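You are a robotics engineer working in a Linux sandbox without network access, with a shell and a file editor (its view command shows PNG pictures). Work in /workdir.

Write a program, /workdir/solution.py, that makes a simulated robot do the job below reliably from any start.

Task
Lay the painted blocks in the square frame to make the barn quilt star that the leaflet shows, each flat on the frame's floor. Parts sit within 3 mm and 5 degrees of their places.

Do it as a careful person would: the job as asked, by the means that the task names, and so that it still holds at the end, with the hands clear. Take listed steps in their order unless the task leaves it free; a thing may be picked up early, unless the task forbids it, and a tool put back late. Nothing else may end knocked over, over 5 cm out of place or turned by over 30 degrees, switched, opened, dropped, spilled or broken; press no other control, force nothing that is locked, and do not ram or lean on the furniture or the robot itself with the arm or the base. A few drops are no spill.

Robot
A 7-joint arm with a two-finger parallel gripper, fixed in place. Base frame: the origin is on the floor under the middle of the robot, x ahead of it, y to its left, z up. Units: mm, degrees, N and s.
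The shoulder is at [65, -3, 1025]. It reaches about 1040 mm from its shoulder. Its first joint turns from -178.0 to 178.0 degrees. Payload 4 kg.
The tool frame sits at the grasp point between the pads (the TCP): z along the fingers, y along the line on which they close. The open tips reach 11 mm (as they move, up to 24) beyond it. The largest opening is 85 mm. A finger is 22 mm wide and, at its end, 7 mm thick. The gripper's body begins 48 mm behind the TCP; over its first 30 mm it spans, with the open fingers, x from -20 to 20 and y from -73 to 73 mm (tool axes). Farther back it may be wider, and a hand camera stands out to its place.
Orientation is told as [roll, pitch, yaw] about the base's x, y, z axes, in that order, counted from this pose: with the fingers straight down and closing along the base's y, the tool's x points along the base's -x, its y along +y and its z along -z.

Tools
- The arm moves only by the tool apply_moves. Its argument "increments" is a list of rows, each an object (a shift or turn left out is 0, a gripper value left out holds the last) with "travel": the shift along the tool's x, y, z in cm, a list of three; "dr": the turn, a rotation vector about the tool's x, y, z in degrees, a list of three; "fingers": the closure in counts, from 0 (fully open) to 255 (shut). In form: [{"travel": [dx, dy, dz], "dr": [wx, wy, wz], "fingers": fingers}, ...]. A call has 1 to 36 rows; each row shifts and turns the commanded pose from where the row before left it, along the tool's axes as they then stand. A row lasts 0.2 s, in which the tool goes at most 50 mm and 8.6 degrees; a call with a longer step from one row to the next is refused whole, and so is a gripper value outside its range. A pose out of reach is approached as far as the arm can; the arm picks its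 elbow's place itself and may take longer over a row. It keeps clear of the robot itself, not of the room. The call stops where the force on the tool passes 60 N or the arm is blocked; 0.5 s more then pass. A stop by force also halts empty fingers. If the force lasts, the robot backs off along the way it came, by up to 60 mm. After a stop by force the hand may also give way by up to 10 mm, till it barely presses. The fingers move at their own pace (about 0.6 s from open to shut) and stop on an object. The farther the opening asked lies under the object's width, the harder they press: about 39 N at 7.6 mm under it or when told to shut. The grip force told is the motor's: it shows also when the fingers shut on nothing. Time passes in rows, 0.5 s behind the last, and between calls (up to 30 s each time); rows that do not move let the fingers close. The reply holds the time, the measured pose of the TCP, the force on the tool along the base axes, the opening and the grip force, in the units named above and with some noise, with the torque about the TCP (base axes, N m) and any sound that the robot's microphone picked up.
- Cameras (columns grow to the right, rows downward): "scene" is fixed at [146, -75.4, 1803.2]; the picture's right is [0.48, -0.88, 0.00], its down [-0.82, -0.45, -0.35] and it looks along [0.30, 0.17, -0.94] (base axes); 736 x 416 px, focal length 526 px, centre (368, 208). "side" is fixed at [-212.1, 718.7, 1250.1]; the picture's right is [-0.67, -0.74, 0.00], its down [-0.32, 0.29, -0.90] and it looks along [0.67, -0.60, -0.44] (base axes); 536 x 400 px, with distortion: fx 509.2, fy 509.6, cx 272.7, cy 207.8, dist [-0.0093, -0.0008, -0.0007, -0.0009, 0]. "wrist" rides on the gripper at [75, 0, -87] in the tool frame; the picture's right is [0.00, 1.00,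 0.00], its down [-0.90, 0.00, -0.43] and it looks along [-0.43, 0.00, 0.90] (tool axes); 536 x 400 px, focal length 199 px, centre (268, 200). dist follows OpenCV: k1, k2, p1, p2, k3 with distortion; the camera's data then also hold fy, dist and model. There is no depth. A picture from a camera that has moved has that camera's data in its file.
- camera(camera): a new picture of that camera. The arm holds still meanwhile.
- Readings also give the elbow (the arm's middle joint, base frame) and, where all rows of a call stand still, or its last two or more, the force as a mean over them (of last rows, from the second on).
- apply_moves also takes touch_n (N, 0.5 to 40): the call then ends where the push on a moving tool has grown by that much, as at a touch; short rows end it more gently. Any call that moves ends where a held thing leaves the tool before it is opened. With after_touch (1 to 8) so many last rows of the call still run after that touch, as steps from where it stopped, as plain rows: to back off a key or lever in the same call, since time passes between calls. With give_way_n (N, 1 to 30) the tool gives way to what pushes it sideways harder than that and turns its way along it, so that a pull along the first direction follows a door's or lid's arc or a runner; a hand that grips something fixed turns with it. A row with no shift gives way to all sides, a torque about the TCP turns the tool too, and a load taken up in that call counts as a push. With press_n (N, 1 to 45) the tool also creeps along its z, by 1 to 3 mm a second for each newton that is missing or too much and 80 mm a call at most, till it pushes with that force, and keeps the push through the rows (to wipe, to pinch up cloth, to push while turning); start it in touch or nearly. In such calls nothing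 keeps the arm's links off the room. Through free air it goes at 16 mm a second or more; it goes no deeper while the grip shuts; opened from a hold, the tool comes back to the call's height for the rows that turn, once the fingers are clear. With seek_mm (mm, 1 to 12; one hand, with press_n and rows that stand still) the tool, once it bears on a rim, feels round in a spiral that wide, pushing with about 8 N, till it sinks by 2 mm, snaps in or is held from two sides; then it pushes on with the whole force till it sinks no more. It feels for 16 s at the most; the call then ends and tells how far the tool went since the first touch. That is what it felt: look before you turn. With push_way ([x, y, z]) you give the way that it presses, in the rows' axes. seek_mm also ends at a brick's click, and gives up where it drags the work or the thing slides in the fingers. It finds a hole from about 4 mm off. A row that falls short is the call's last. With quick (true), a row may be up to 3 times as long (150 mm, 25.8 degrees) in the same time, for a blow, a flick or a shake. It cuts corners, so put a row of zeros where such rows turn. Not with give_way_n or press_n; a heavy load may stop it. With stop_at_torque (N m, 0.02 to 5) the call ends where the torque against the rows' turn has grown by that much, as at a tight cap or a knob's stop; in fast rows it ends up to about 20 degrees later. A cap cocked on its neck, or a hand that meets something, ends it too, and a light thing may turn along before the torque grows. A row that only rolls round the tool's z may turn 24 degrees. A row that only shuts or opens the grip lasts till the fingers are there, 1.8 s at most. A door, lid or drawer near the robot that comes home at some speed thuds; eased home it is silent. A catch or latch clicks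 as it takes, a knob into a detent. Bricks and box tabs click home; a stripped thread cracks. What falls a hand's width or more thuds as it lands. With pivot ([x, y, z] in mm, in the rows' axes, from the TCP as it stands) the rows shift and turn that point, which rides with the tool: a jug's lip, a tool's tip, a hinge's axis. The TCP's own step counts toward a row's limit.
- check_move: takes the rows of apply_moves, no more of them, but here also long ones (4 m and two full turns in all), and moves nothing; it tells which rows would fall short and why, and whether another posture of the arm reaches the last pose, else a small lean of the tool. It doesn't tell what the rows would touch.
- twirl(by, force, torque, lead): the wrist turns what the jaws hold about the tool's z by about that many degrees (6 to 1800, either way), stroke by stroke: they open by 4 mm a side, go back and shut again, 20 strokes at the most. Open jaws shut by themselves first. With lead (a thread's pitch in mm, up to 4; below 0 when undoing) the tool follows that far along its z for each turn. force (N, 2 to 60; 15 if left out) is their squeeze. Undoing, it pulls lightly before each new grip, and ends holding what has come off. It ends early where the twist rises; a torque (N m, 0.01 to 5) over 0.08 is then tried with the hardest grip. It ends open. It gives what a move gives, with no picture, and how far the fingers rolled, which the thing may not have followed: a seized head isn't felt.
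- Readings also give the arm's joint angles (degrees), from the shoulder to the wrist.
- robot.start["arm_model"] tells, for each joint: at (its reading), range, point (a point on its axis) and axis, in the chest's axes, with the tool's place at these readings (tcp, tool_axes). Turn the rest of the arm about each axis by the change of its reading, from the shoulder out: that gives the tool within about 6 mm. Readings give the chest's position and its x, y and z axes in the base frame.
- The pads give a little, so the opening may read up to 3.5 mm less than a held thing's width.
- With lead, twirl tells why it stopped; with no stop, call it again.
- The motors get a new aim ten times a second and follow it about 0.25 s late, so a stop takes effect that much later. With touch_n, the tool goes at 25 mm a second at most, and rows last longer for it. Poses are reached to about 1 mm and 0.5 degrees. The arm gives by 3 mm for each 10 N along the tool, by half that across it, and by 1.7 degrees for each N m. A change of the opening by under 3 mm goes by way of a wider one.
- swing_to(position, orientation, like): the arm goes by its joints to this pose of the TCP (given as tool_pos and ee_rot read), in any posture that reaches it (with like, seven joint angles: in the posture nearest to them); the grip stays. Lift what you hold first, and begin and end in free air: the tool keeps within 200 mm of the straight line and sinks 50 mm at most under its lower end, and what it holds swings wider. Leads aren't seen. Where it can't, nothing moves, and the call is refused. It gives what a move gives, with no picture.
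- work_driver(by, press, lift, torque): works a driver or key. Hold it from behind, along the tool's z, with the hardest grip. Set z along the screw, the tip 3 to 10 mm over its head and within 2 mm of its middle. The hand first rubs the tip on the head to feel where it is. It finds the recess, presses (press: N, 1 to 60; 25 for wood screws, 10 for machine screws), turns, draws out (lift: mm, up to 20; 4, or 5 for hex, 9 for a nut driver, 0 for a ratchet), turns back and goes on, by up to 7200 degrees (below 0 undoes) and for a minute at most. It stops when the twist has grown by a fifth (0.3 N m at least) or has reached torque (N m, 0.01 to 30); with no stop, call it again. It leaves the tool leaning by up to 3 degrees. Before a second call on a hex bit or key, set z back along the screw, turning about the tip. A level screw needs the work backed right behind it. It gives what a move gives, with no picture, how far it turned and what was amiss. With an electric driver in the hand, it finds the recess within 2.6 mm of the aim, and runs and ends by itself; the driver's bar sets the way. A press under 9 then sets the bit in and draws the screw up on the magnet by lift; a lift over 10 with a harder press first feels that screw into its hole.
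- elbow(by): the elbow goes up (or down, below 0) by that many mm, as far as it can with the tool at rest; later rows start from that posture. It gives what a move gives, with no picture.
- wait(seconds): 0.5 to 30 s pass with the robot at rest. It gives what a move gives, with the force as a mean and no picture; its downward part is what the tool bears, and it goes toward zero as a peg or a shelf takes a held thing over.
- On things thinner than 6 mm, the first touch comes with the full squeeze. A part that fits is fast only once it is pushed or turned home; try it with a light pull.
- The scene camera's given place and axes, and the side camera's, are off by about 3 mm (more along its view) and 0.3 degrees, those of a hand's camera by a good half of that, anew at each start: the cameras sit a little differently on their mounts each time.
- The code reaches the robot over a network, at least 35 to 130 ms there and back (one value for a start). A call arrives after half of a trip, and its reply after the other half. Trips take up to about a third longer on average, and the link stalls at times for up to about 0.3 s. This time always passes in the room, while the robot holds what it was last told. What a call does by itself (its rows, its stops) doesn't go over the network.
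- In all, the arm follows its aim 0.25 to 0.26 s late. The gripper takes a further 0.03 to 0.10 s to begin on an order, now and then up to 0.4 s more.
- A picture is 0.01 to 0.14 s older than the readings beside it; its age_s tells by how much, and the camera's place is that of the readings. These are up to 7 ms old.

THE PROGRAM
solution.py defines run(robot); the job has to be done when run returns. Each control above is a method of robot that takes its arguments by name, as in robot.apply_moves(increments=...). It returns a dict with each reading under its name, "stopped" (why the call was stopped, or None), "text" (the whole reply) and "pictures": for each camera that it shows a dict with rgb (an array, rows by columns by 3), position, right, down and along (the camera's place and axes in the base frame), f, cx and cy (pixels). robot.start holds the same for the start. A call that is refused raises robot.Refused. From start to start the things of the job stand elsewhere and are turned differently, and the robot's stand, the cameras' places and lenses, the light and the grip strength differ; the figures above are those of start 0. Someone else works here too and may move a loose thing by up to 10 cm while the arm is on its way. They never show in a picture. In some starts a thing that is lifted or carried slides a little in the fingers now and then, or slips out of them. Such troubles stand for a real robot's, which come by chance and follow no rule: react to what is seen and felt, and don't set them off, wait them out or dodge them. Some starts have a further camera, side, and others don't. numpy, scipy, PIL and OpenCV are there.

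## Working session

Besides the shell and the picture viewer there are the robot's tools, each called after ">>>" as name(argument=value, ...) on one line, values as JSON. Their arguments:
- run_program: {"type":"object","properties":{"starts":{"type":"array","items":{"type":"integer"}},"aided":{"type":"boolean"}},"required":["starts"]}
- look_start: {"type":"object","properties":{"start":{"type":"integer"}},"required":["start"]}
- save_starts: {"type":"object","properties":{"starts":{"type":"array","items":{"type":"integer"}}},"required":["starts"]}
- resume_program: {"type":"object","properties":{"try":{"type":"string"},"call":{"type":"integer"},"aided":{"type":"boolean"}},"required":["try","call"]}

Start 0 reads:
clock: 0.0
tool_pos: [258.9, 379.7, 1050.3]
ee_rot: [0.0, 0.0, 0.0]
contact_force: [0.6, 0.1, -0.4]
wrist_torque: [0.02, 0.0, -0.02]
opening: 85.0
gripper_force: 0.0
joint angles: [62.0, 16.8, -0.3, 85.6, 0.1, 77.6, 117.8]
elbow: [120.5, 104.7, 1426.9]
chest position: [0.0, -0.1, 1024.9]
chest axes: [[1.0, 0.0, 0.0], [0.0, 1.0, 0.0], [0.0, 0.0, 1.0]]
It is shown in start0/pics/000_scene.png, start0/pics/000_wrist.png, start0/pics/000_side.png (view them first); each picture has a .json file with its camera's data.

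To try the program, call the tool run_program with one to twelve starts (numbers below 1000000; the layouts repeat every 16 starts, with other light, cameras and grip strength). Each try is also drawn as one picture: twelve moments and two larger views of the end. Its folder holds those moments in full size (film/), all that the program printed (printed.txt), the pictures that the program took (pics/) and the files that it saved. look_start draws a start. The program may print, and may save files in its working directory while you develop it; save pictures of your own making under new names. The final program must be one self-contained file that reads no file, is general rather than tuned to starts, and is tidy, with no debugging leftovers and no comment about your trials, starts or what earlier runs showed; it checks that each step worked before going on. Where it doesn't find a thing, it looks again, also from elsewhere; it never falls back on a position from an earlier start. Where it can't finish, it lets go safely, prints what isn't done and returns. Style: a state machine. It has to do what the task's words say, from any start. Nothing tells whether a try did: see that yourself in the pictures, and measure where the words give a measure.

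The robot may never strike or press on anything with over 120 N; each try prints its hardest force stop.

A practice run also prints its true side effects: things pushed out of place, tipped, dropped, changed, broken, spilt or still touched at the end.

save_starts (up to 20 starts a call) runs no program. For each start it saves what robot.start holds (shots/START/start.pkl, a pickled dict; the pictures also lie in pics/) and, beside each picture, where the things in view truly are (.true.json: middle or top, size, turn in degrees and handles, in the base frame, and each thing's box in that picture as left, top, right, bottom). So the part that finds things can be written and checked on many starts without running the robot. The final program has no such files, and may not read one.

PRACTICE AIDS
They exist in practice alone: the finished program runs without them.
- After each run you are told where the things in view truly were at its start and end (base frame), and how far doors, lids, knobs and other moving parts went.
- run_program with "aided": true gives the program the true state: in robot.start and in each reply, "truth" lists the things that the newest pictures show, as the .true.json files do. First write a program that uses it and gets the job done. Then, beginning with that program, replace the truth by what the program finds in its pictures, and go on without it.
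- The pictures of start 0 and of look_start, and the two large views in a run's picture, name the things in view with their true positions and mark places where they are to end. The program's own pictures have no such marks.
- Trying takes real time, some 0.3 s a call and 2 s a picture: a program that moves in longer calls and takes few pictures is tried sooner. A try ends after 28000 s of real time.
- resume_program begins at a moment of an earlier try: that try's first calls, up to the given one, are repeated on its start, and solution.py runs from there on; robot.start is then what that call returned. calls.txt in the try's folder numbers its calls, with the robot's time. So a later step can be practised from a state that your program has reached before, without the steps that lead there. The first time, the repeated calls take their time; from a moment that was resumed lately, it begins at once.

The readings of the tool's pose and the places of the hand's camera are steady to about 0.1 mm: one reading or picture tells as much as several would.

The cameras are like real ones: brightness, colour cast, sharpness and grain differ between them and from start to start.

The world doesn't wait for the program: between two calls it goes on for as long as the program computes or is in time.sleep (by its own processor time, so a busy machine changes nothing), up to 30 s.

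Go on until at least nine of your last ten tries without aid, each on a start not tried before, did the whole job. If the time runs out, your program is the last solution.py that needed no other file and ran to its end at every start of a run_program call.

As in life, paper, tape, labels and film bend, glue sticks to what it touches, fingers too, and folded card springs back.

```bash
cd /workdir; ls -laR . | head -50; cat start0/pics/*.json; nproc; python3 -c "import cv2, scipy, numpy; print(cv2.__version__, scipy.__version__, numpy.__version__)"
```

```text
.:
total 16
drwxr-xr-x  4 agent agent 4096 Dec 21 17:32 .
drwxr-xr-x 22 root  root  4096 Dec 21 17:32 ..
drwxr-xr-x  2 agent agent 4096 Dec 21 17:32 pics
drwxr-xr-x  3 agent agent 4096 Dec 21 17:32 start0

./pics:
total 8
drwxr-xr-x 2 agent agent 4096 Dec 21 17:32 .
drwxr-xr-x 4 agent agent 4096 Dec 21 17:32 ..

./start0:
total 12
drwxr-xr-x 3 agent agent 4096 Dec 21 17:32 .
drwxr-xr-x 4 agent agent 4096 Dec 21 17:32 ..
drwxr-xr-x 2 agent agent 4096 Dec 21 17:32 pics

./start0/pics:
total 984
drwxr-xr-x 2 agent agent   4096 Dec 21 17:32 .
drwxr-xr-x 3 agent agent   4096 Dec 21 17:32 ..
-rw-r--r-- 1 agent agent    196 Jan  1  1970 000_scene.json
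-rw-r--r-- 1 agent agent 420581 Jan  1  1970 000_scene.png
-rw-r--r-- 1 agent agent    278 Jan  1  1970 000_side.json
-rw-r--r-- 1 agent agent 297367 Jan  1  1970 000_side.png
-rw-r--r-- 1 agent agent    193 Jan  1  1970 000_wrist.json
-rw-r--r-- 1 agent agent 264272 Jan  1  1970 000_wrist.png
{"position": [146.0, -75.4, 1803.2], "right": [0.4797, -0.8774, 0.0], "down": [-0.8229, -0.4499, -0.3471], "along": [0.3046, 0.1665, -0.9378], "f": 525.7, "cx": 368.0, "cy": 208.0, "age_s": 0.025}{"position": [-212.1, 718.7, 1250.1], "right": [-0.6692, -0.7431, 0.0], "down": [-0.3242, 0.292, -0.8998], "along": [0.6686, -0.6021, -0.4363], "f": 509.2, "cx": 272.7, "cy": 207.8, "fy": 509.6, "dist": [-0.0093, -0.0008, -0.0007, -0.0009, 0], "model": "radial", "age_s": 0.039}{"position": [183.0, 379.7, 1138.3], "right": [0.002, 1.0, 0.0005], "down": [0.9023, -0.0021, 0.4311], "along": [0.4311, -0.0005, -0.9023], "f": 199.3, "cx": 268.0, "cy": 200.0, "age_s": 0.031}2
4.12.0 1.16.1 2.3.5
```

View /workdir/start0/pics/000_scene.png

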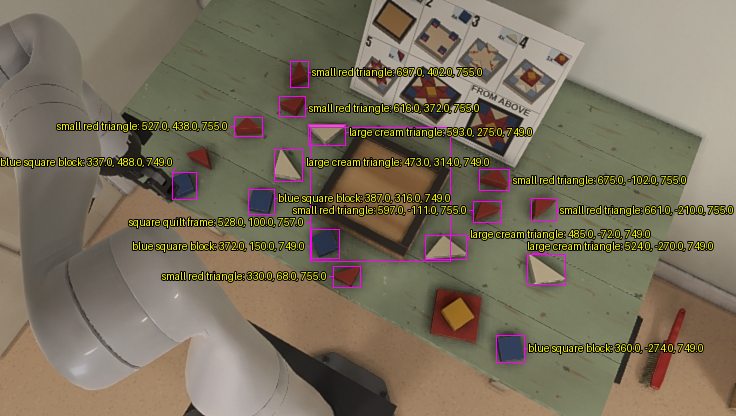

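View /workdir/start0/pics/000_wrist.png

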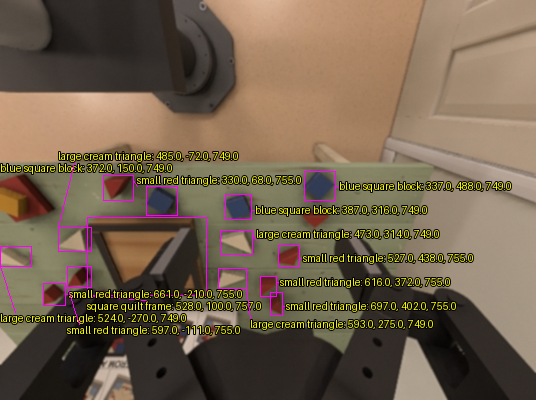

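View /workdir/start0/pics/000_side.png

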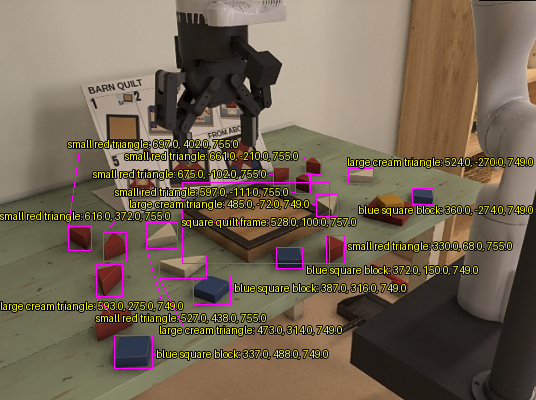

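>>> save_starts(starts=[0,1,2,3,4,5,6,7,8,9,10,11,12,13,14,15])

```text
shots/0: start.pkl, pics/000_scene.true.json, pics/000_wrist.true.json, pics/000_side.true.json
shots/1: start.pkl, pics/000_scene.true.json, pics/000_wrist.true.json, pics/000_side.true.json
shots/2: start.pkl, pics/000_scene.true.json, pics/000_wrist.true.json, pics/000_side.true.json
shots/3: start.pkl, pics/000_scene.true.json, pics/000_wrist.true.json, pics/000_side.true.json
shots/4: start.pkl, pics/000_scene.true.json, pics/000_wrist.true.json, pics/000_side.true.json
shots/5: start.pkl, pics/000_scene.true.json, pics/000_wrist.true.json, pics/000_side.true.json
shots/6: start.pkl, pics/000_scene.true.json, pics/000_wrist.true.json, pics/000_side.true.json
shots/7: start.pkl, pics/000_scene.true.json, pics/000_wrist.true.json, pics/000_side.true.json
shots/8: start.pkl, pics/000_scene.true.json, pics/000_wrist.true.json, pics/000_side.true.json
shots/9: start.pkl, pics/000_scene.true.json, pics/000_wrist.true.json, pics/000_side.true.json
shots/10: start.pkl, pics/000_scene.true.json, pics/000_wrist.true.json, pics/000_side.true.json
shots/11: start.pkl, pics/000_scene.true.json, pics/000_wrist.true.json, pics/000_side.true.json
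shots/12: start.pkl, pics/000_scene.true.json, pics/000_wrist.true.json, pics/000_side.true.json
shots/13: start.pkl, pics/000_scene.true.json, pics/000_wrist.true.json, pics/000_side.true.json
shots/14: start.pkl, pics/000_scene.true.json, pics/000_wrist.true.json, pics/000_side.true.json
shots/15: start.pkl, pics/000_scene.true.json, pics/000_wrist.true.json, pics/000_side.true.json
```

```bash
cd /workdir; ls shots/0 shots/0/pics; cat shots/0/pics/000_scene.true.json; echo; python3 -c "
import pickle
d=pickle.load(open('shots/0/start.pkl','rb'))
for k,v in d.items():
    if k=='pictures':
        for c,p in v.items(): print(c,{a:(b if a!='rgb' else b.shape) for a,b in p.items()})
    else: print(k,v)
"
```

```text
shots/0:
pics
start.pkl

shots/0/pics:
000_scene.json
000_scene.png
000_scene.true.json
000_side.json
000_side.png
000_side.true.json
000_wrist.json
000_wrist.png
000_wrist.true.json
{"time_s": 0.0, "things": [{"name": "square quilt frame", "centre": [528.0, 100.0, 757.0], "size": [221.0, 221.0, 34.0], "yaw": -90.0, "tilt": 0, "foot_top_z": [740.0, 774.0], "box": [310, 127, 450, 261]}, {"name": "blue square block", "centre": [360.0, -274.0, 749.0], "size": [44.0, 44.0, 18.0], "yaw": 125.0, "tilt": 0, "foot_top_z": [740.0, 758.0], "box": [496, 335, 524, 362]}, {"name": "large cream triangle", "centre": [524.0, -270.0, 749.0], "size": [85.0, 43.0, 18.0], "yaw": 81.0, "tilt": 0, "foot_top_z": [740.0, 758.0], "box": [527, 254, 565, 284]}, {"name": "small red triangle", "centre": [661.0, -210.0, 755.0], "size": [59.0, 30.0, 30.0], "yaw": -26.0, "tilt": 0, "foot_top_z": [740.0, 770.0], "box": [531, 198, 556, 220]}, {"name": "small red triangle", "centre": [597.0, -111.0, 755.0], "size": [59.0, 30.0, 30.0], "yaw": -40.0, "tilt": 0, "foot_top_z": [740.0, 770.0], "box":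 [473, 201, 501, 222]}, {"name": "blue square block", "centre": [372.0, 150.0, 749.0], "size": [44.0, 44.0, 18.0], "yaw": 142.0, "tilt": 0, "foot_top_z": [740.0, 758.0], "box": [311, 229, 339, 258]}, {"name": "large cream triangle", "centre": [485.0, -72.0, 749.0], "size": [85.0, 43.0, 18.0], "yaw": -57.0, "tilt": 0, "foot_top_z": [740.0, 758.0], "box": [425, 235, 466, 259]}, {"name": "small red triangle", "centre": [675.0, -102.0, 755.0], "size": [59.0, 30.0, 30.0], "yaw": -79.0, "tilt": 0, "foot_top_z": [740.0, 770.0], "box": [479, 169, 509, 190]}, {"name": "small red triangle", "centre": [330.0, 68.0, 755.0], "size": [59.0, 30.0, 30.0], "yaw": 137.0, "tilt": 0, "foot_top_z": [740.0, 770.0], "box": [333, 266, 360, 287]}, {"name": "blue square block", "centre": [337.0, 488.0, 749.0], "size": [44.0, 44.0, 18.0], "yaw": 54.0, "tilt": 0, "foot_top_z": [740.0, 758.0], "box": [172, 172, 196, 199]}, {"name": "large cream triangle", "centre": [593.0, 275.0, 749.0], "size": [85.0, 43.0, 18.0], "yaw": 116.0, "tilt": 0, "foot_top_z": [740.0, 758.0], "box": [308, 124, 345, 145]}, {"name": "small red triangle", "centre": [616.0, 372.0, 755.0], "size": [59.0, 30.0, 30.0], "yaw": 136.0, "tilt": 0, "foot_top_z": [740.0, 770.0], "box": [279, 96, 305, 116]}, {"name": "small red triangle", "centre": [527.0, 438.0, 755.0], "size": [59.0, 30.0, 30.0], "yaw": -57.0, "tilt": 0, "foot_top_z": [740.0, 770.0], "box": [234, 117, 262, 136]}, {"name": "blue square block", "centre": [387.0, 316.0, 749.0], "size": [44.0, 44.0, 18.0], "yaw": -71.0, "tilt": 0, "foot_top_z": [740.0, 758.0], "box": [248, 189, 274, 214]}, {"name": "large cream triangle", "centre": [473.0, 314.0, 749.0], "size": [85.0, 43.0, 18.0], "yaw": 62.0, "tilt": 0, "foot_top_z": [740.0, 758.0], "box": [274, 149, 302, 181]}, {"name":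 "small red triangle", "centre": [697.0, 402.0, 755.0], "size": [59.0, 30.0, 30.0], "yaw": -171.0, "tilt": 0, "foot_top_z": [740.0, 770.0], "box": [290, 61, 308, 87]}]}
stopped None
text clock: 0.0
tool_pos: [258.9, 379.7, 1050.3]
ee_rot: [0.0, 0.0, 0.0]
contact_force: [0.6, 0.1, -0.4]
wrist_torque: [0.02, 0.0, -0.02]
opening: 85.0
gripper_force: 0.0
joint angles: [62.0, 16.8, -0.3, 85.6, 0.1, 77.6, 117.8]
elbow: [120.5, 104.7, 1426.9]
chest position: [0.0, -0.1, 1024.9]
chest axes: [[1.0, 0.0, 0.0], [0.0, 1.0, 0.0], [0.0, 0.0, 1.0]]
clock 0.0
tool_pos [258.9, 379.7, 1050.3]
ee_rot [0.0, 0.0, 0.0]
contact_force [0.6, 0.1, -0.4]
wrist_torque [0.02, 0.0, -0.02]
opening 85.0
gripper_force 0.0
joint angles [62.0, 16.8, -0.3, 85.6, 0.1, 77.6, 117.8]
elbow [120.5, 104.7, 1426.9]
chest position [0.0, -0.1, 1024.9]
chest axes [[1.0, 0.0, 0.0], [0.0, 1.0, 0.0], [0.0, 0.0, 1.0]]
scene {'position': array([ 146. ,  -75.4, 1803.2]), 'right': array([ 0.4797, -0.8774,  0.    ]), 'down': array([-0.8229, -0.4499, -0.3471]), 'along': array([ 0.3046,  0.1665, -0.9378]), 'f': 525.7, 'cx': 368.0, 'cy': 208.0, 'age_s': 0.025, 'rgb': (416, 736, 3)}
wrist {'position': array([ 183. ,  379.7, 1138.3]), 'right': array([2.e-03, 1.e+00, 5.e-04]), 'down': array([ 0.9023, -0.0021,  0.4311]), 'along': array([ 4.311e-01, -5.000e-04, -9.023e-01]), 'f': 199.3, 'cx': 268.0, 'cy': 200.0, 'age_s': 0.031, 'rgb': (400, 536, 3)}
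side {'position': array([-212.1,  718.7, 1250.1]), 'right': array([-0.6692, -0.7431,  0.    ]), 'down': array([-0.3242,  0.292 , -0.8998]), 'along': array([ 0.6686, -0.6021, -0.4363]), 'f': 509.2, 'cx': 272.7, 'cy': 207.8, 'fy': 509.6, 'dist': array([-0.0093, -0.0008, -0.0007, -0.0009,  0.    ]), 'model': 'radial', 'age_s': 0.039, 'rgb': (400, 536, 3)}
arm_model {'at': [61.96, 16.84, -0.25, 85.6, 0.07, 77.55, 117.78], 'range': [[-175.0, 175.0], [-126.0, 126.0], [-175.0, 175.0], [2.0, 145.0], [-175.0, 175.0], [-117.0, 117.0], [-175.0, 175.0]], 'point': [[60.0, 0.0, -128.4], [64.7, -2.5, 0.0], [99.0, 48.3, 201.4], [122.0, 105.0, 402.7], [211.2, 288.1, 357.8], [259.3, 379.7, 335.0], [259.1, 379.8, 167.6]], 'axis': [[0.0, 0.0, 1.0], [-0.8827, 0.47, 0.0], [-0.1362, -0.2557, -0.9571], [-0.8846, 0.4663, 0.0013], [-0.4551, -0.864, 0.2154], [-0.8847, 0.4661, 0.0001], [0.0, -0.0002, 1.0]], 'slides': [False, False, False, False, False, False, False], 'tcp': [259.1, 379.8, 25.5], 'tool_axes': [[-1.0, 0.0001, 0.0], [0.0001, 1.0, 0.0002], [0.0, 0.0002, -1.0]]}
```

```bash
cd /workdir; mkdir -p v; python3 -c "
import pickle,cv2,numpy as np
ims=[]
for s in range(16):
    d=pickle.load(open(f'shots/{s}/start.pkl','rb'))
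    im=d['pictures']['scene']['rgb'][:,:,::-1].copy()
    print(s,im.shape,d['tool_pos'],d['ee_rot'],list(d['pictures']),d['pictures']['scene']['position'],d['pictures']['scene']['f'],d['pictures']['wrist']['f'],d['pictures']['wrist'].get('dist'), d['pictures']['wrist']['rgb'].shape)
    im=cv2.resize(im,(736,416))
    cv2.putText(im,str(s),(5,25),0,0.9,(0,255,255),2)
    ims.append(im)
for k in range(2):
    cv2.imwrite(f'v/scenes{k}.png',np.vstack([np.hstack(ims[k*8+i*2:k*8+i*2+2]) for i in range(4)]))
d=pickle.load(open(f'shots/0/start.pkl','rb'))
im=d['pictures']['scene']['rgb'][:,:,::-1]
cv2.imwrite('v/s0big.png',cv2.resize(im[0:380,150:600],None,fx=3,fy=3,interpolation=cv2.INTER_CUBIC))
"
```

```text
0 (416, 736, 3) [258.9, 379.7, 1050.3] [0.0, 0.0, 0.0] ['scene', 'wrist', 'side'] [ 146.   -75.4 1803.2] 525.7 199.3 None (400, 536, 3)
1 (416, 736, 3) [487.8, 239.9, 1059.3] [0.0, 0.0, 0.0] ['scene', 'wrist', 'side'] [ 602.  -277.3 1895.9] 442.0 199.3 None (400, 536, 3)
2 (416, 736, 3) [432.6, 187.7, 1042.1] [0.0, 0.0, -0.1] ['scene', 'wrist', 'side'] [ 231.5 -149.4 1838.4] 389.8 199.3 None (400, 536, 3)
3 (416, 736, 3) [435.2, 147.6, 1041.8] [0.0, 0.0, 0.0] ['scene', 'wrist', 'side'] [ 633.8  447.8 1824.7] 390.6 199.3 None (400, 536, 3)
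4 (416, 736, 3) [456.5, -58.3, 1063.9] [0.0, -0.1, -0.1] ['scene', 'wrist', 'side'] [ 617.8  149.  2264.9] 571.5 199.3 None (400, 536, 3)
5 (416, 736, 3) [513.6, -178.8, 986.3] [0.0, 0.0, 0.0] ['scene', 'wrist', 'side'] [ 222.6  252.2 1882. ] 399.2 199.3 None (400, 536, 3)
6 (416, 736, 3) [501.4, -210.0, 1002.1] [0.0, 0.0, -0.1] ['scene', 'wrist', 'side'] [  93.8  286.1 2237.7] 571.5 199.3 None (400, 536, 3)
7 (416, 736, 3) [498.7, -215.6, 1020.6] [0.0, 0.0, 0.0] ['scene', 'wrist', 'side'] [ 349.3 -110.1 2245.3] 493.5 199.3 None (400, 536, 3)
8 (416, 736, 3) [78.1, 368.1, 1074.2] [0.0, 0.0, 0.0] ['scene', 'wrist', 'side'] [  61.   422.6 1816.3] 488.4 199.3 None (400, 536, 3)
9 (416, 736, 3) [357.0, 289.8, 1057.7] [0.0, 0.0, 0.0] ['scene', 'wrist', 'side'] [ 199.3 -182.6 1829.6] 419.7 199.3 None (400, 536, 3)
10 (416, 736, 3) [470.6, 156.7, 1006.4] [0.1, -0.1, 0.0] ['scene', 'wrist', 'side'] [  91.7  126.1 1851.6] 522.5 199.3 None (400, 536, 3)
11 (416, 736, 3) [403.9, 219.7, 1080.9] [0.0, 0.0, 0.0] ['scene', 'wrist', 'side'] [ 682.2   29.  1899.1] 512.1 199.3 None (400, 536, 3)
12 (416, 736, 3) [482.2, 251.1, 1001.2] [0.0, 0.0, -0.1] ['scene', 'wrist', 'side'] [ 829.3  163.9 2189.9] 571.5 199.3 None (400, 536, 3)
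13 (416, 736, 3) [77.6, 368.1, 1087.0] [0.0, 0.0, 0.0] ['scene', 'wrist', 'side'] [ 330.3   45.7 1868.4] 503.2 199.3 None (400, 536, 3)
14 (416, 736, 3) [454.3, 69.1, 1057.5] [0.0, 0.0, 0.0] ['scene', 'wrist', 'side'] [ 216.4  401.9 1856. ] 459.5 199.3 None (400, 536, 3)
15 (416, 736, 3) [204.9, 411.7, 1081.5] [0.0, 0.0, 0.0] ['scene', 'wrist', 'side'] [ 332.4   25.8 1819.6] 512.1 199.3 None (400, 536, 3)
```

View /workdir/v/s0big.png

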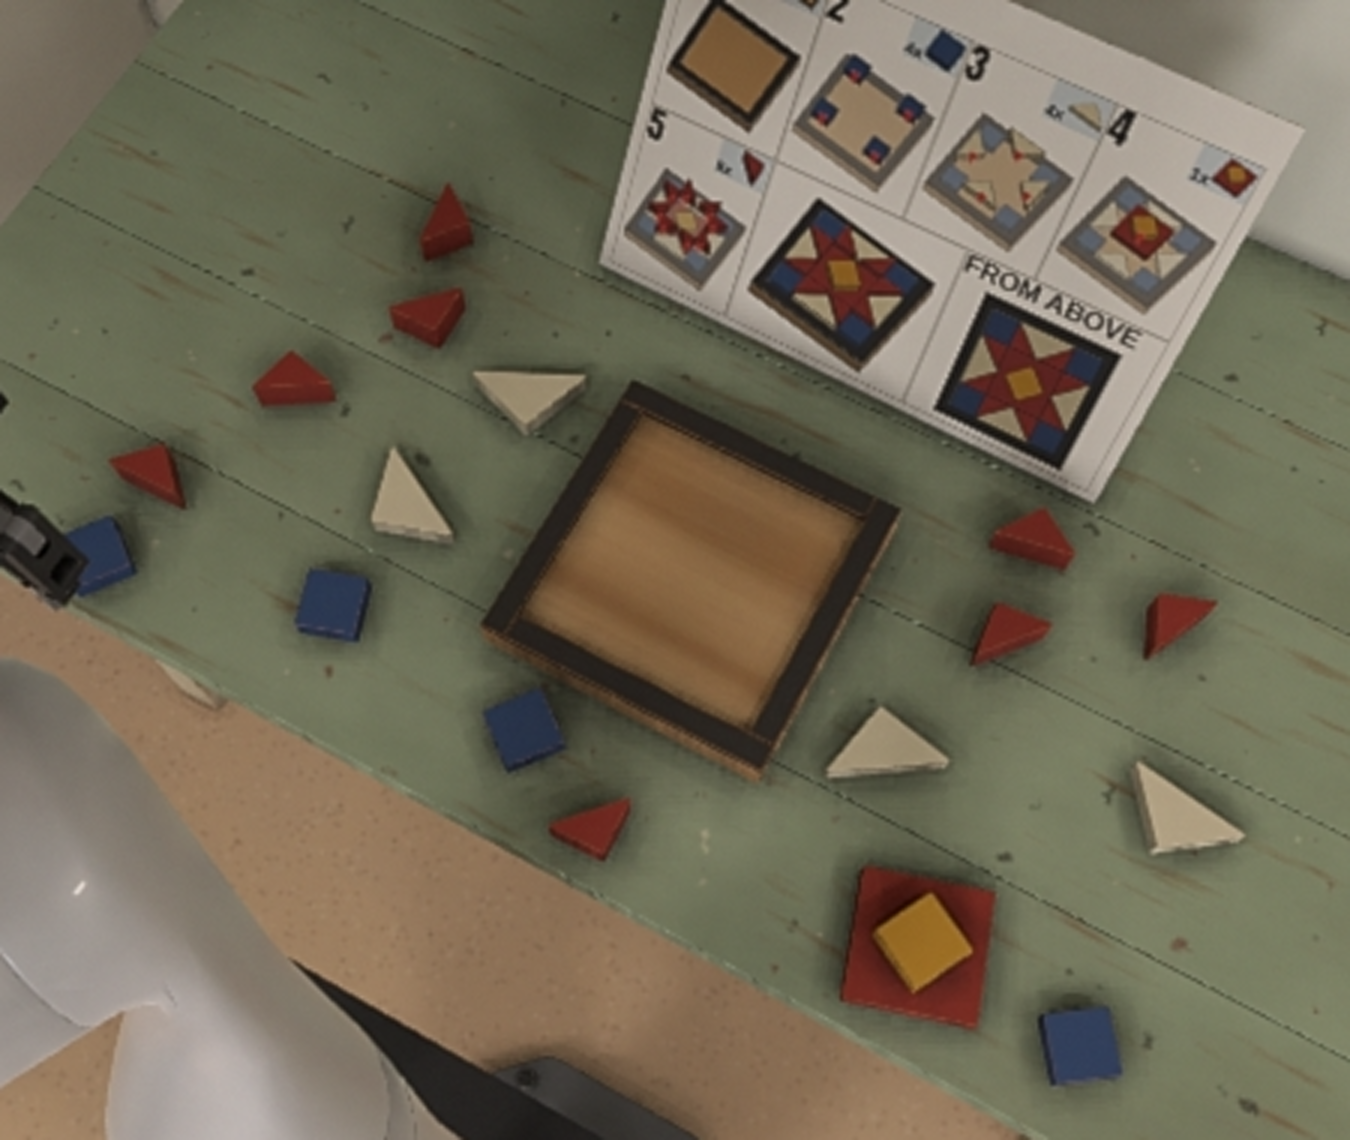

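View /workdir/v/scenes0.png

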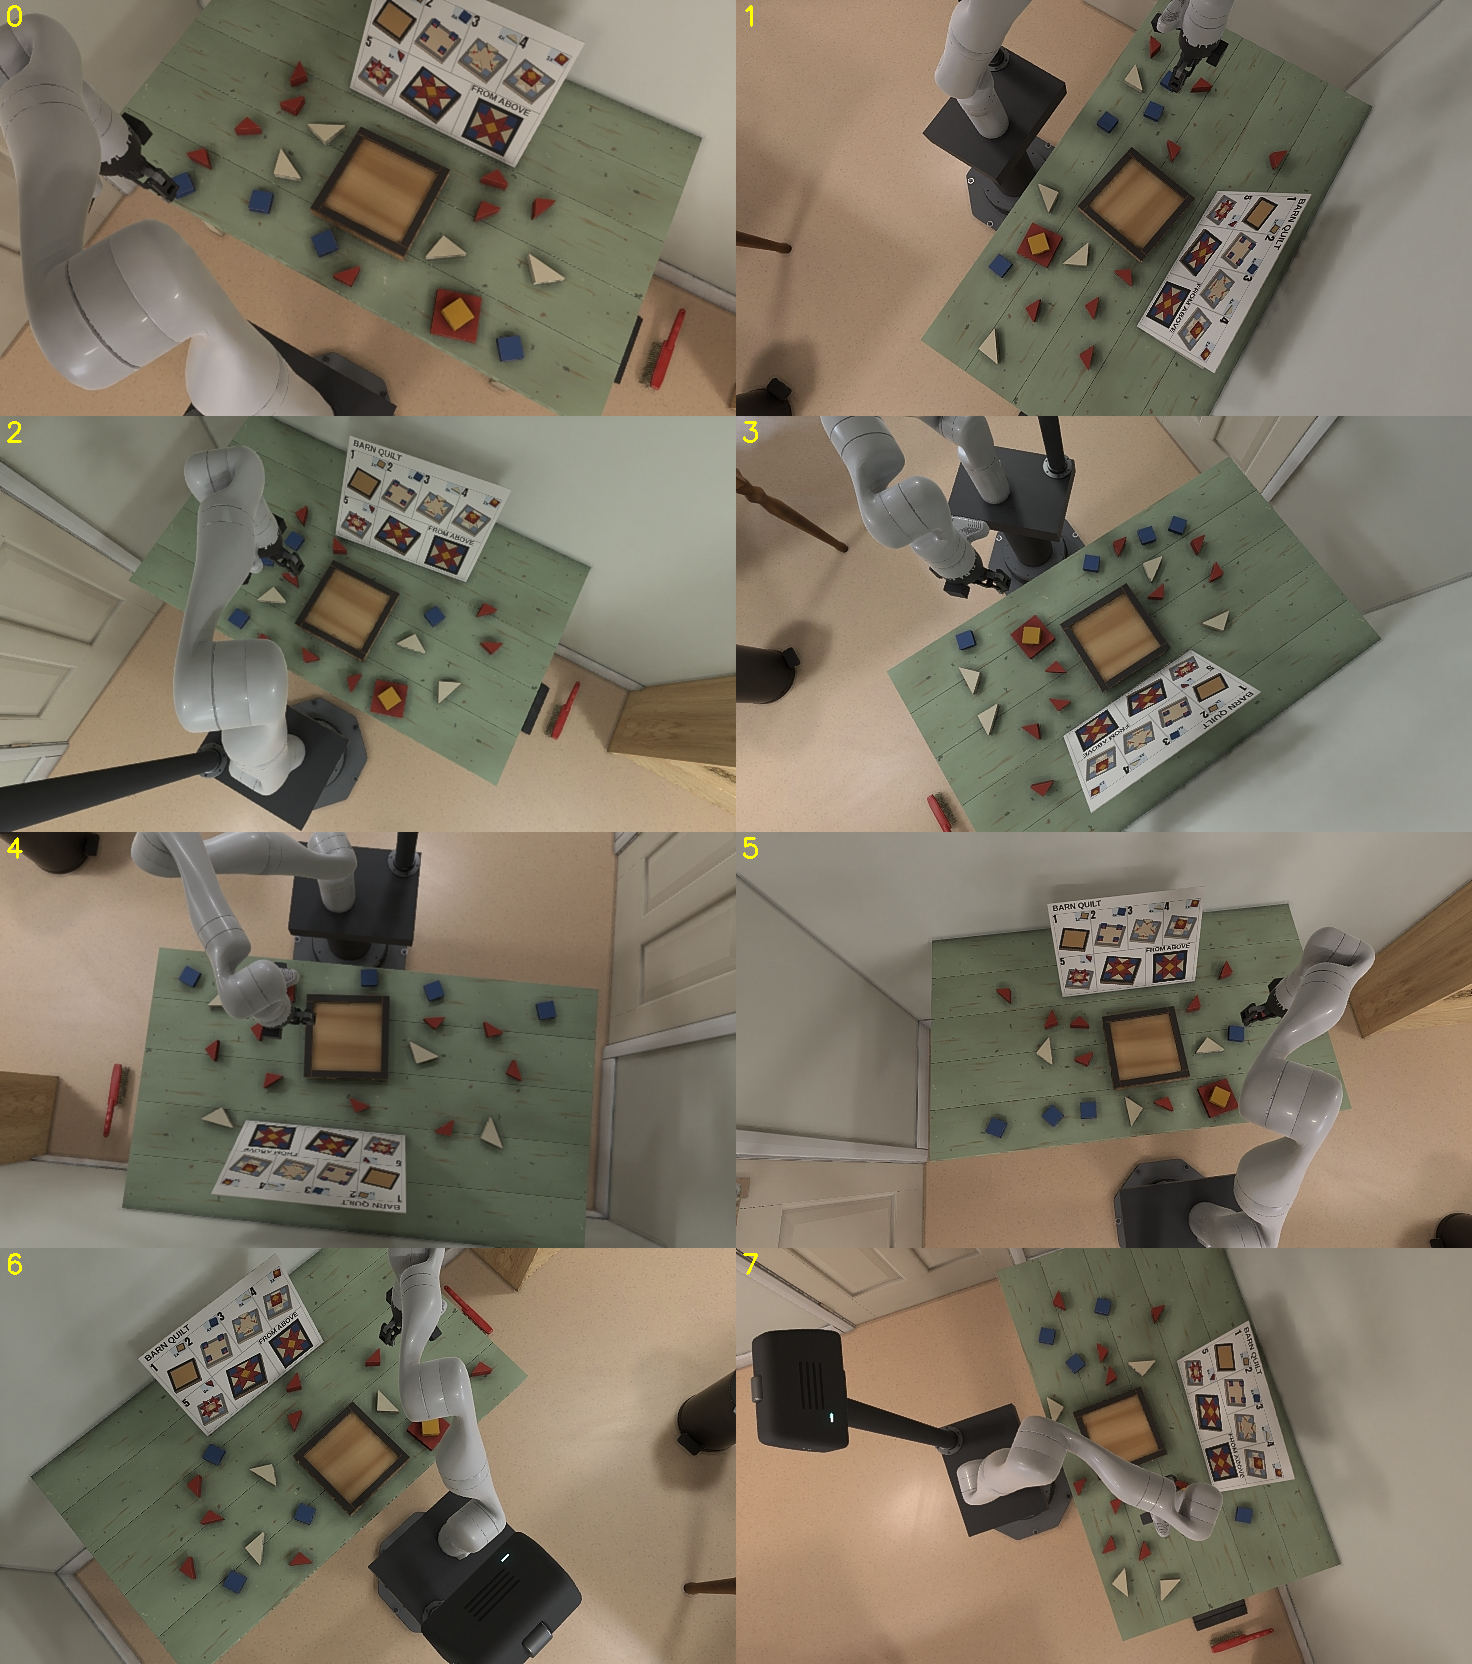

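View /workdir/v/scenes1.png

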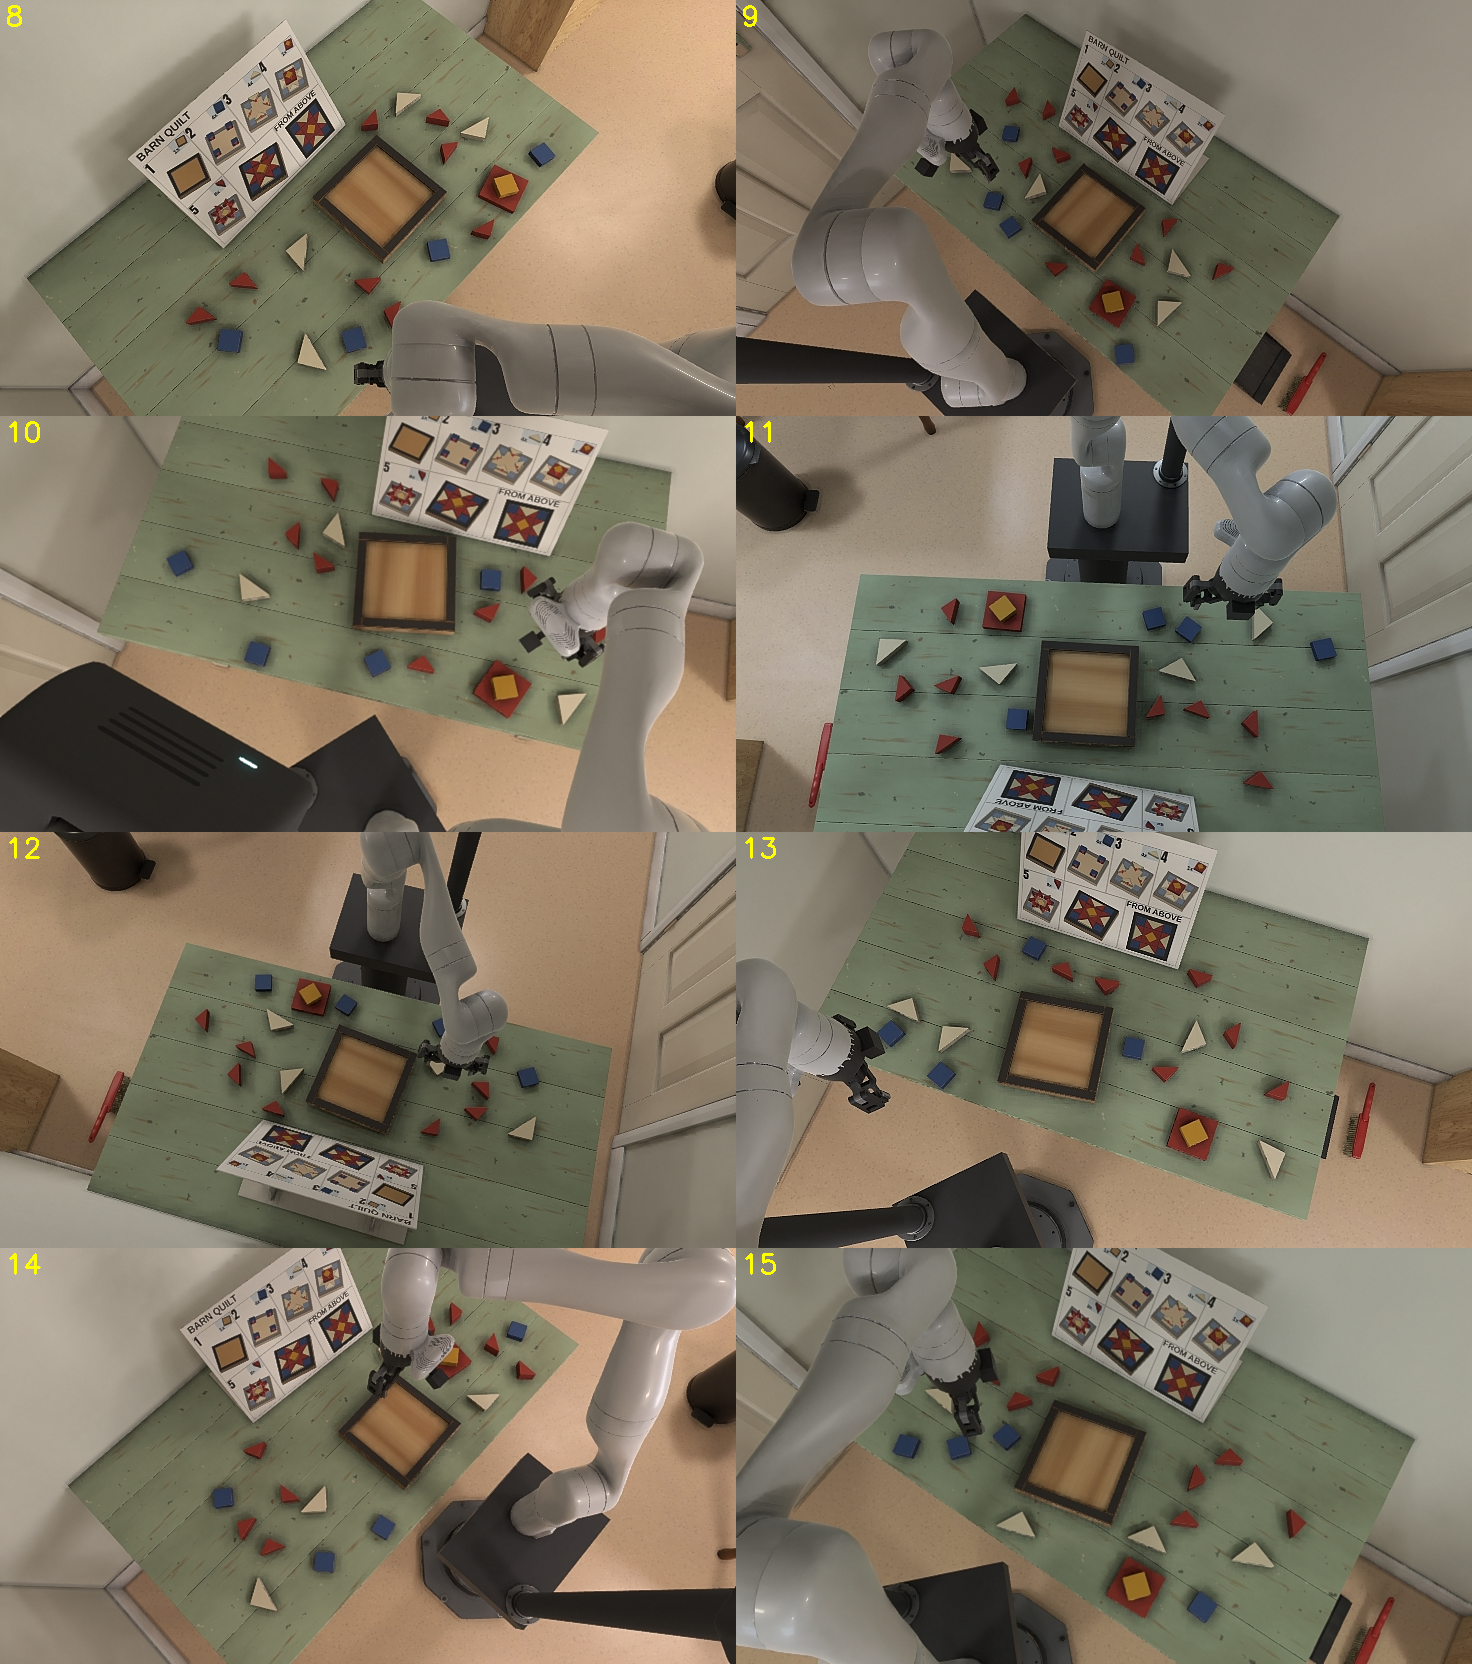

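```bash
cd /workdir; python3 -c "
import json,glob
for s in range(16):
    T={}
    for c in ['scene','wrist','side']:
        for t in json.load(open(f'shots/{s}/pics/000_{c}.true.json'))['things']:
            T[(t['name'],tuple(t['centre']))]=t
    from collections import Counter
    print(s,dict(Counter(k[0] for k in T)))
    for k,t in T.items():
        if 'frame' in k[0] or (k[0] not in ('blue square block','large cream triangle','small red triangle')): print('   ',{a:b for a,b in t.items() if a!='box'})
    import numpy as np
    P=np.array([k[1] for k in T]); print('   ',P.min(0),P.max(0), set((t['name'],tuple(t['size'])) for t in T.values()) if s<2 else '')
"
```

```text
0 {'square quilt frame': 1, 'blue square block': 4, 'large cream triangle': 4, 'small red triangle': 7}
    {'name': 'square quilt frame', 'centre': [528.0, 100.0, 757.0], 'size': [221.0, 221.0, 34.0], 'yaw': -90.0, 'tilt': 0, 'foot_top_z': [740.0, 774.0]}
    [ 330. -274.  749.] [697. 488. 757.] {('small red triangle', (59.0, 30.0, 30.0)), ('large cream triangle', (85.0, 43.0, 18.0)), ('square quilt frame', (221.0, 221.0, 34.0)), ('blue square block', (44.0, 44.0, 18.0))}
1 {'square quilt frame': 1, 'blue square block': 4, 'large cream triangle': 4, 'small red triangle': 7}
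    {'name': 'square quilt frame', 'centre': [524.0, 12.0, 757.0], 'size': [221.0, 221.0, 34.0], 'yaw': -99.0, 'tilt': 0, 'foot_top_z': [740.0, 774.0]}
    [ 313. -496.  749.] [780. 446. 757.] {('small red triangle', (59.0, 30.0, 30.0)), ('large cream triangle', (85.0, 43.0, 18.0)), ('square quilt frame', (221.0, 221.0, 34.0)), ('blue square block', (44.0, 44.0, 18.0))}
2 {'square quilt frame': 1, 'blue square block': 4, 'large cream triangle': 4, 'small red triangle': 7}
    {'name': 'square quilt frame', 'centre': [478.0, 50.0, 757.0], 'size': [221.0, 221.0, 34.0], 'yaw': -90.0, 'tilt': 0, 'foot_top_z': [740.0, 774.0]}
    [ 289. -361.  749.] [674. 445. 757.] 
3 {'square quilt frame': 1, 'blue square block': 4, 'large cream triangle': 4, 'small red triangle': 7}
    {'name': 'square quilt frame', 'centre': [441.0, 443.0, 757.0], 'size': [221.0, 221.0, 34.0], 'yaw': 134.0, 'tilt': 0, 'foot_top_z': [740.0, 774.0]}
    [ 72.  37. 749.] [866. 724. 757.] 
4 {'square quilt frame': 1, 'blue square block': 4, 'large cream triangle': 4, 'small red triangle': 7}
    {'name': 'square quilt frame', 'centre': [446.0, 64.0, 757.0], 'size': [221.0, 221.0, 34.0], 'yaw': -86.0, 'tilt': 0, 'foot_top_z': [740.0, 774.0]}
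    [ 280. -376.  749.] [684. 585. 757.] 
5 {'square quilt frame': 1, 'blue square block': 4, 'large cream triangle': 4, 'small red triangle': 7}
    {'name': 'square quilt frame', 'centre': [546.0, 90.0, 757.0], 'size': [221.0, 221.0, 34.0], 'yaw': -88.0, 'tilt': 0, 'foot_top_z': [740.0, 774.0]}
    [ 366. -272.  749.] [770. 536. 757.] 
6 {'square quilt frame': 1, 'blue square block': 4, 'large cream triangle': 4, 'small red triangle': 7}
    {'name': 'square quilt frame', 'centre': [402.0, 57.0, 757.0], 'size': [221.0, 221.0, 34.0], 'yaw': -88.0, 'tilt': 0, 'foot_top_z': [740.0, 774.0]}
    [ 328. -383.  749.] [662. 563. 757.] 
7 {'square quilt frame': 1, 'blue square block': 4, 'large cream triangle': 4, 'small red triangle': 7}
    {'name': 'square quilt frame', 'centre': [445.0, 16.0, 757.0], 'size': [221.0, 221.0, 34.0], 'yaw': -178.0, 'tilt': 0, 'foot_top_z': [740.0, 774.0]}
    [ 275. -457.  749.] [718. 406. 757.] 
8 {'square quilt frame': 1, 'blue square block': 4, 'large cream triangle': 4, 'small red triangle': 7}
    {'name': 'square quilt frame', 'centre': [479.0, 392.0, 757.0], 'size': [221.0, 221.0, 34.0], 'yaw': 47.0, 'tilt': 0, 'foot_top_z': [740.0, 774.0]}
    [123.  -4. 749.] [746. 779. 757.] 
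9 {'square quilt frame': 1, 'blue square block': 4, 'large cream triangle': 4, 'small red triangle': 7}
    {'name': 'square quilt frame', 'centre': [501.0, 113.0, 757.0], 'size': [221.0, 221.0, 34.0], 'yaw': -179.0, 'tilt': 0, 'foot_top_z': [740.0, 774.0]}
    [ 281. -249.  749.] [692. 545. 757.] 
10 {'square quilt frame': 1, 'blue square block': 4, 'large cream triangle': 4, 'small red triangle': 7}
    {'name': 'square quilt frame', 'centre': [372.0, 427.0, 757.0], 'size': [221.0, 221.0, 34.0], 'yaw': -125.0, 'tilt': 0, 'foot_top_z': [740.0, 774.0]}
    [-37.  26. 749.] [669. 826. 757.] 
11 {'square quilt frame': 1, 'blue square block': 4, 'large cream triangle': 4, 'small red triangle': 7}
    {'name': 'square quilt frame', 'centre': [515.0, -14.0, 757.0], 'size': [221.0, 221.0, 34.0], 'yaw': -91.0, 'tilt': 0, 'foot_top_z': [740.0, 774.0]}
    [ 335. -478.  749.] [684. 521. 757.] 
12 {'square quilt frame': 1, 'blue square block': 4, 'large cream triangle': 4, 'small red triangle': 7}
    {'name': 'square quilt frame', 'centre': [504.0, 58.0, 757.0], 'size': [221.0, 221.0, 34.0], 'yaw': -97.0, 'tilt': 0, 'foot_top_z': [740.0, 774.0]}
    [ 309. -396.  749.] [633. 493. 757.] 
13 {'square quilt frame': 1, 'blue square block': 4, 'large cream triangle': 4, 'small red triangle': 7}
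    {'name': 'square quilt frame', 'centre': [371.0, 378.0, 757.0], 'size': [221.0, 221.0, 34.0], 'yaw': -37.0, 'tilt': 0, 'foot_top_z': [740.0, 774.0]}
    [ 36. -52. 749.] [773. 749. 757.] 
14 {'square quilt frame': 1, 'blue square block': 4, 'large cream triangle': 4, 'small red triangle': 7}
    {'name': 'square quilt frame', 'centre': [439.0, 53.0, 757.0], 'size': [221.0, 221.0, 34.0], 'yaw': -178.0, 'tilt': 0, 'foot_top_z': [740.0, 774.0]}
    [ 301. -383.  749.] [636. 579. 757.] 
15 {'square quilt frame': 1, 'blue square block': 4, 'large cream triangle': 4, 'small red triangle': 7}
    {'name': 'square quilt frame', 'centre': [363.0, 392.0, 757.0], 'size': [221.0, 221.0, 34.0], 'yaw': 57.0, 'tilt': 0, 'foot_top_z': [740.0, 774.0]}
    [-10.  44. 749.] [780. 753. 757.] 
```

```bash
cd /workdir; python3 -c "
import pickle,cv2,numpy as np
d=pickle.load(open(f'shots/8/start.pkl','rb'))
im=d['pictures']['scene']['rgb'][:,:,::-1]
M=cv2.getRotationMatrix2D((240,130),-38,1); 
M=cv2.getRotationMatrix2D((240,130),-40,5); M[:,2]+=np.array([600-240,450-130])
cv2.imwrite('v/leaf.png',cv2.warpAffine(im,M,(1200,900),flags=cv2.INTER_CUBIC))
ims=[]
for s in [0,1,2,3,5,7]:
    d=pickle.load(open(f'shots/{s}/start.pkl','rb'))
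    ims.append(d['pictures']['wrist']['rgb'][:,:,::-1])
cv2.imwrite('v/wr.png',np.vstack([np.hstack(ims[:3]),np.hstack(ims[3:])]))
"
```

```text
(no output)
```

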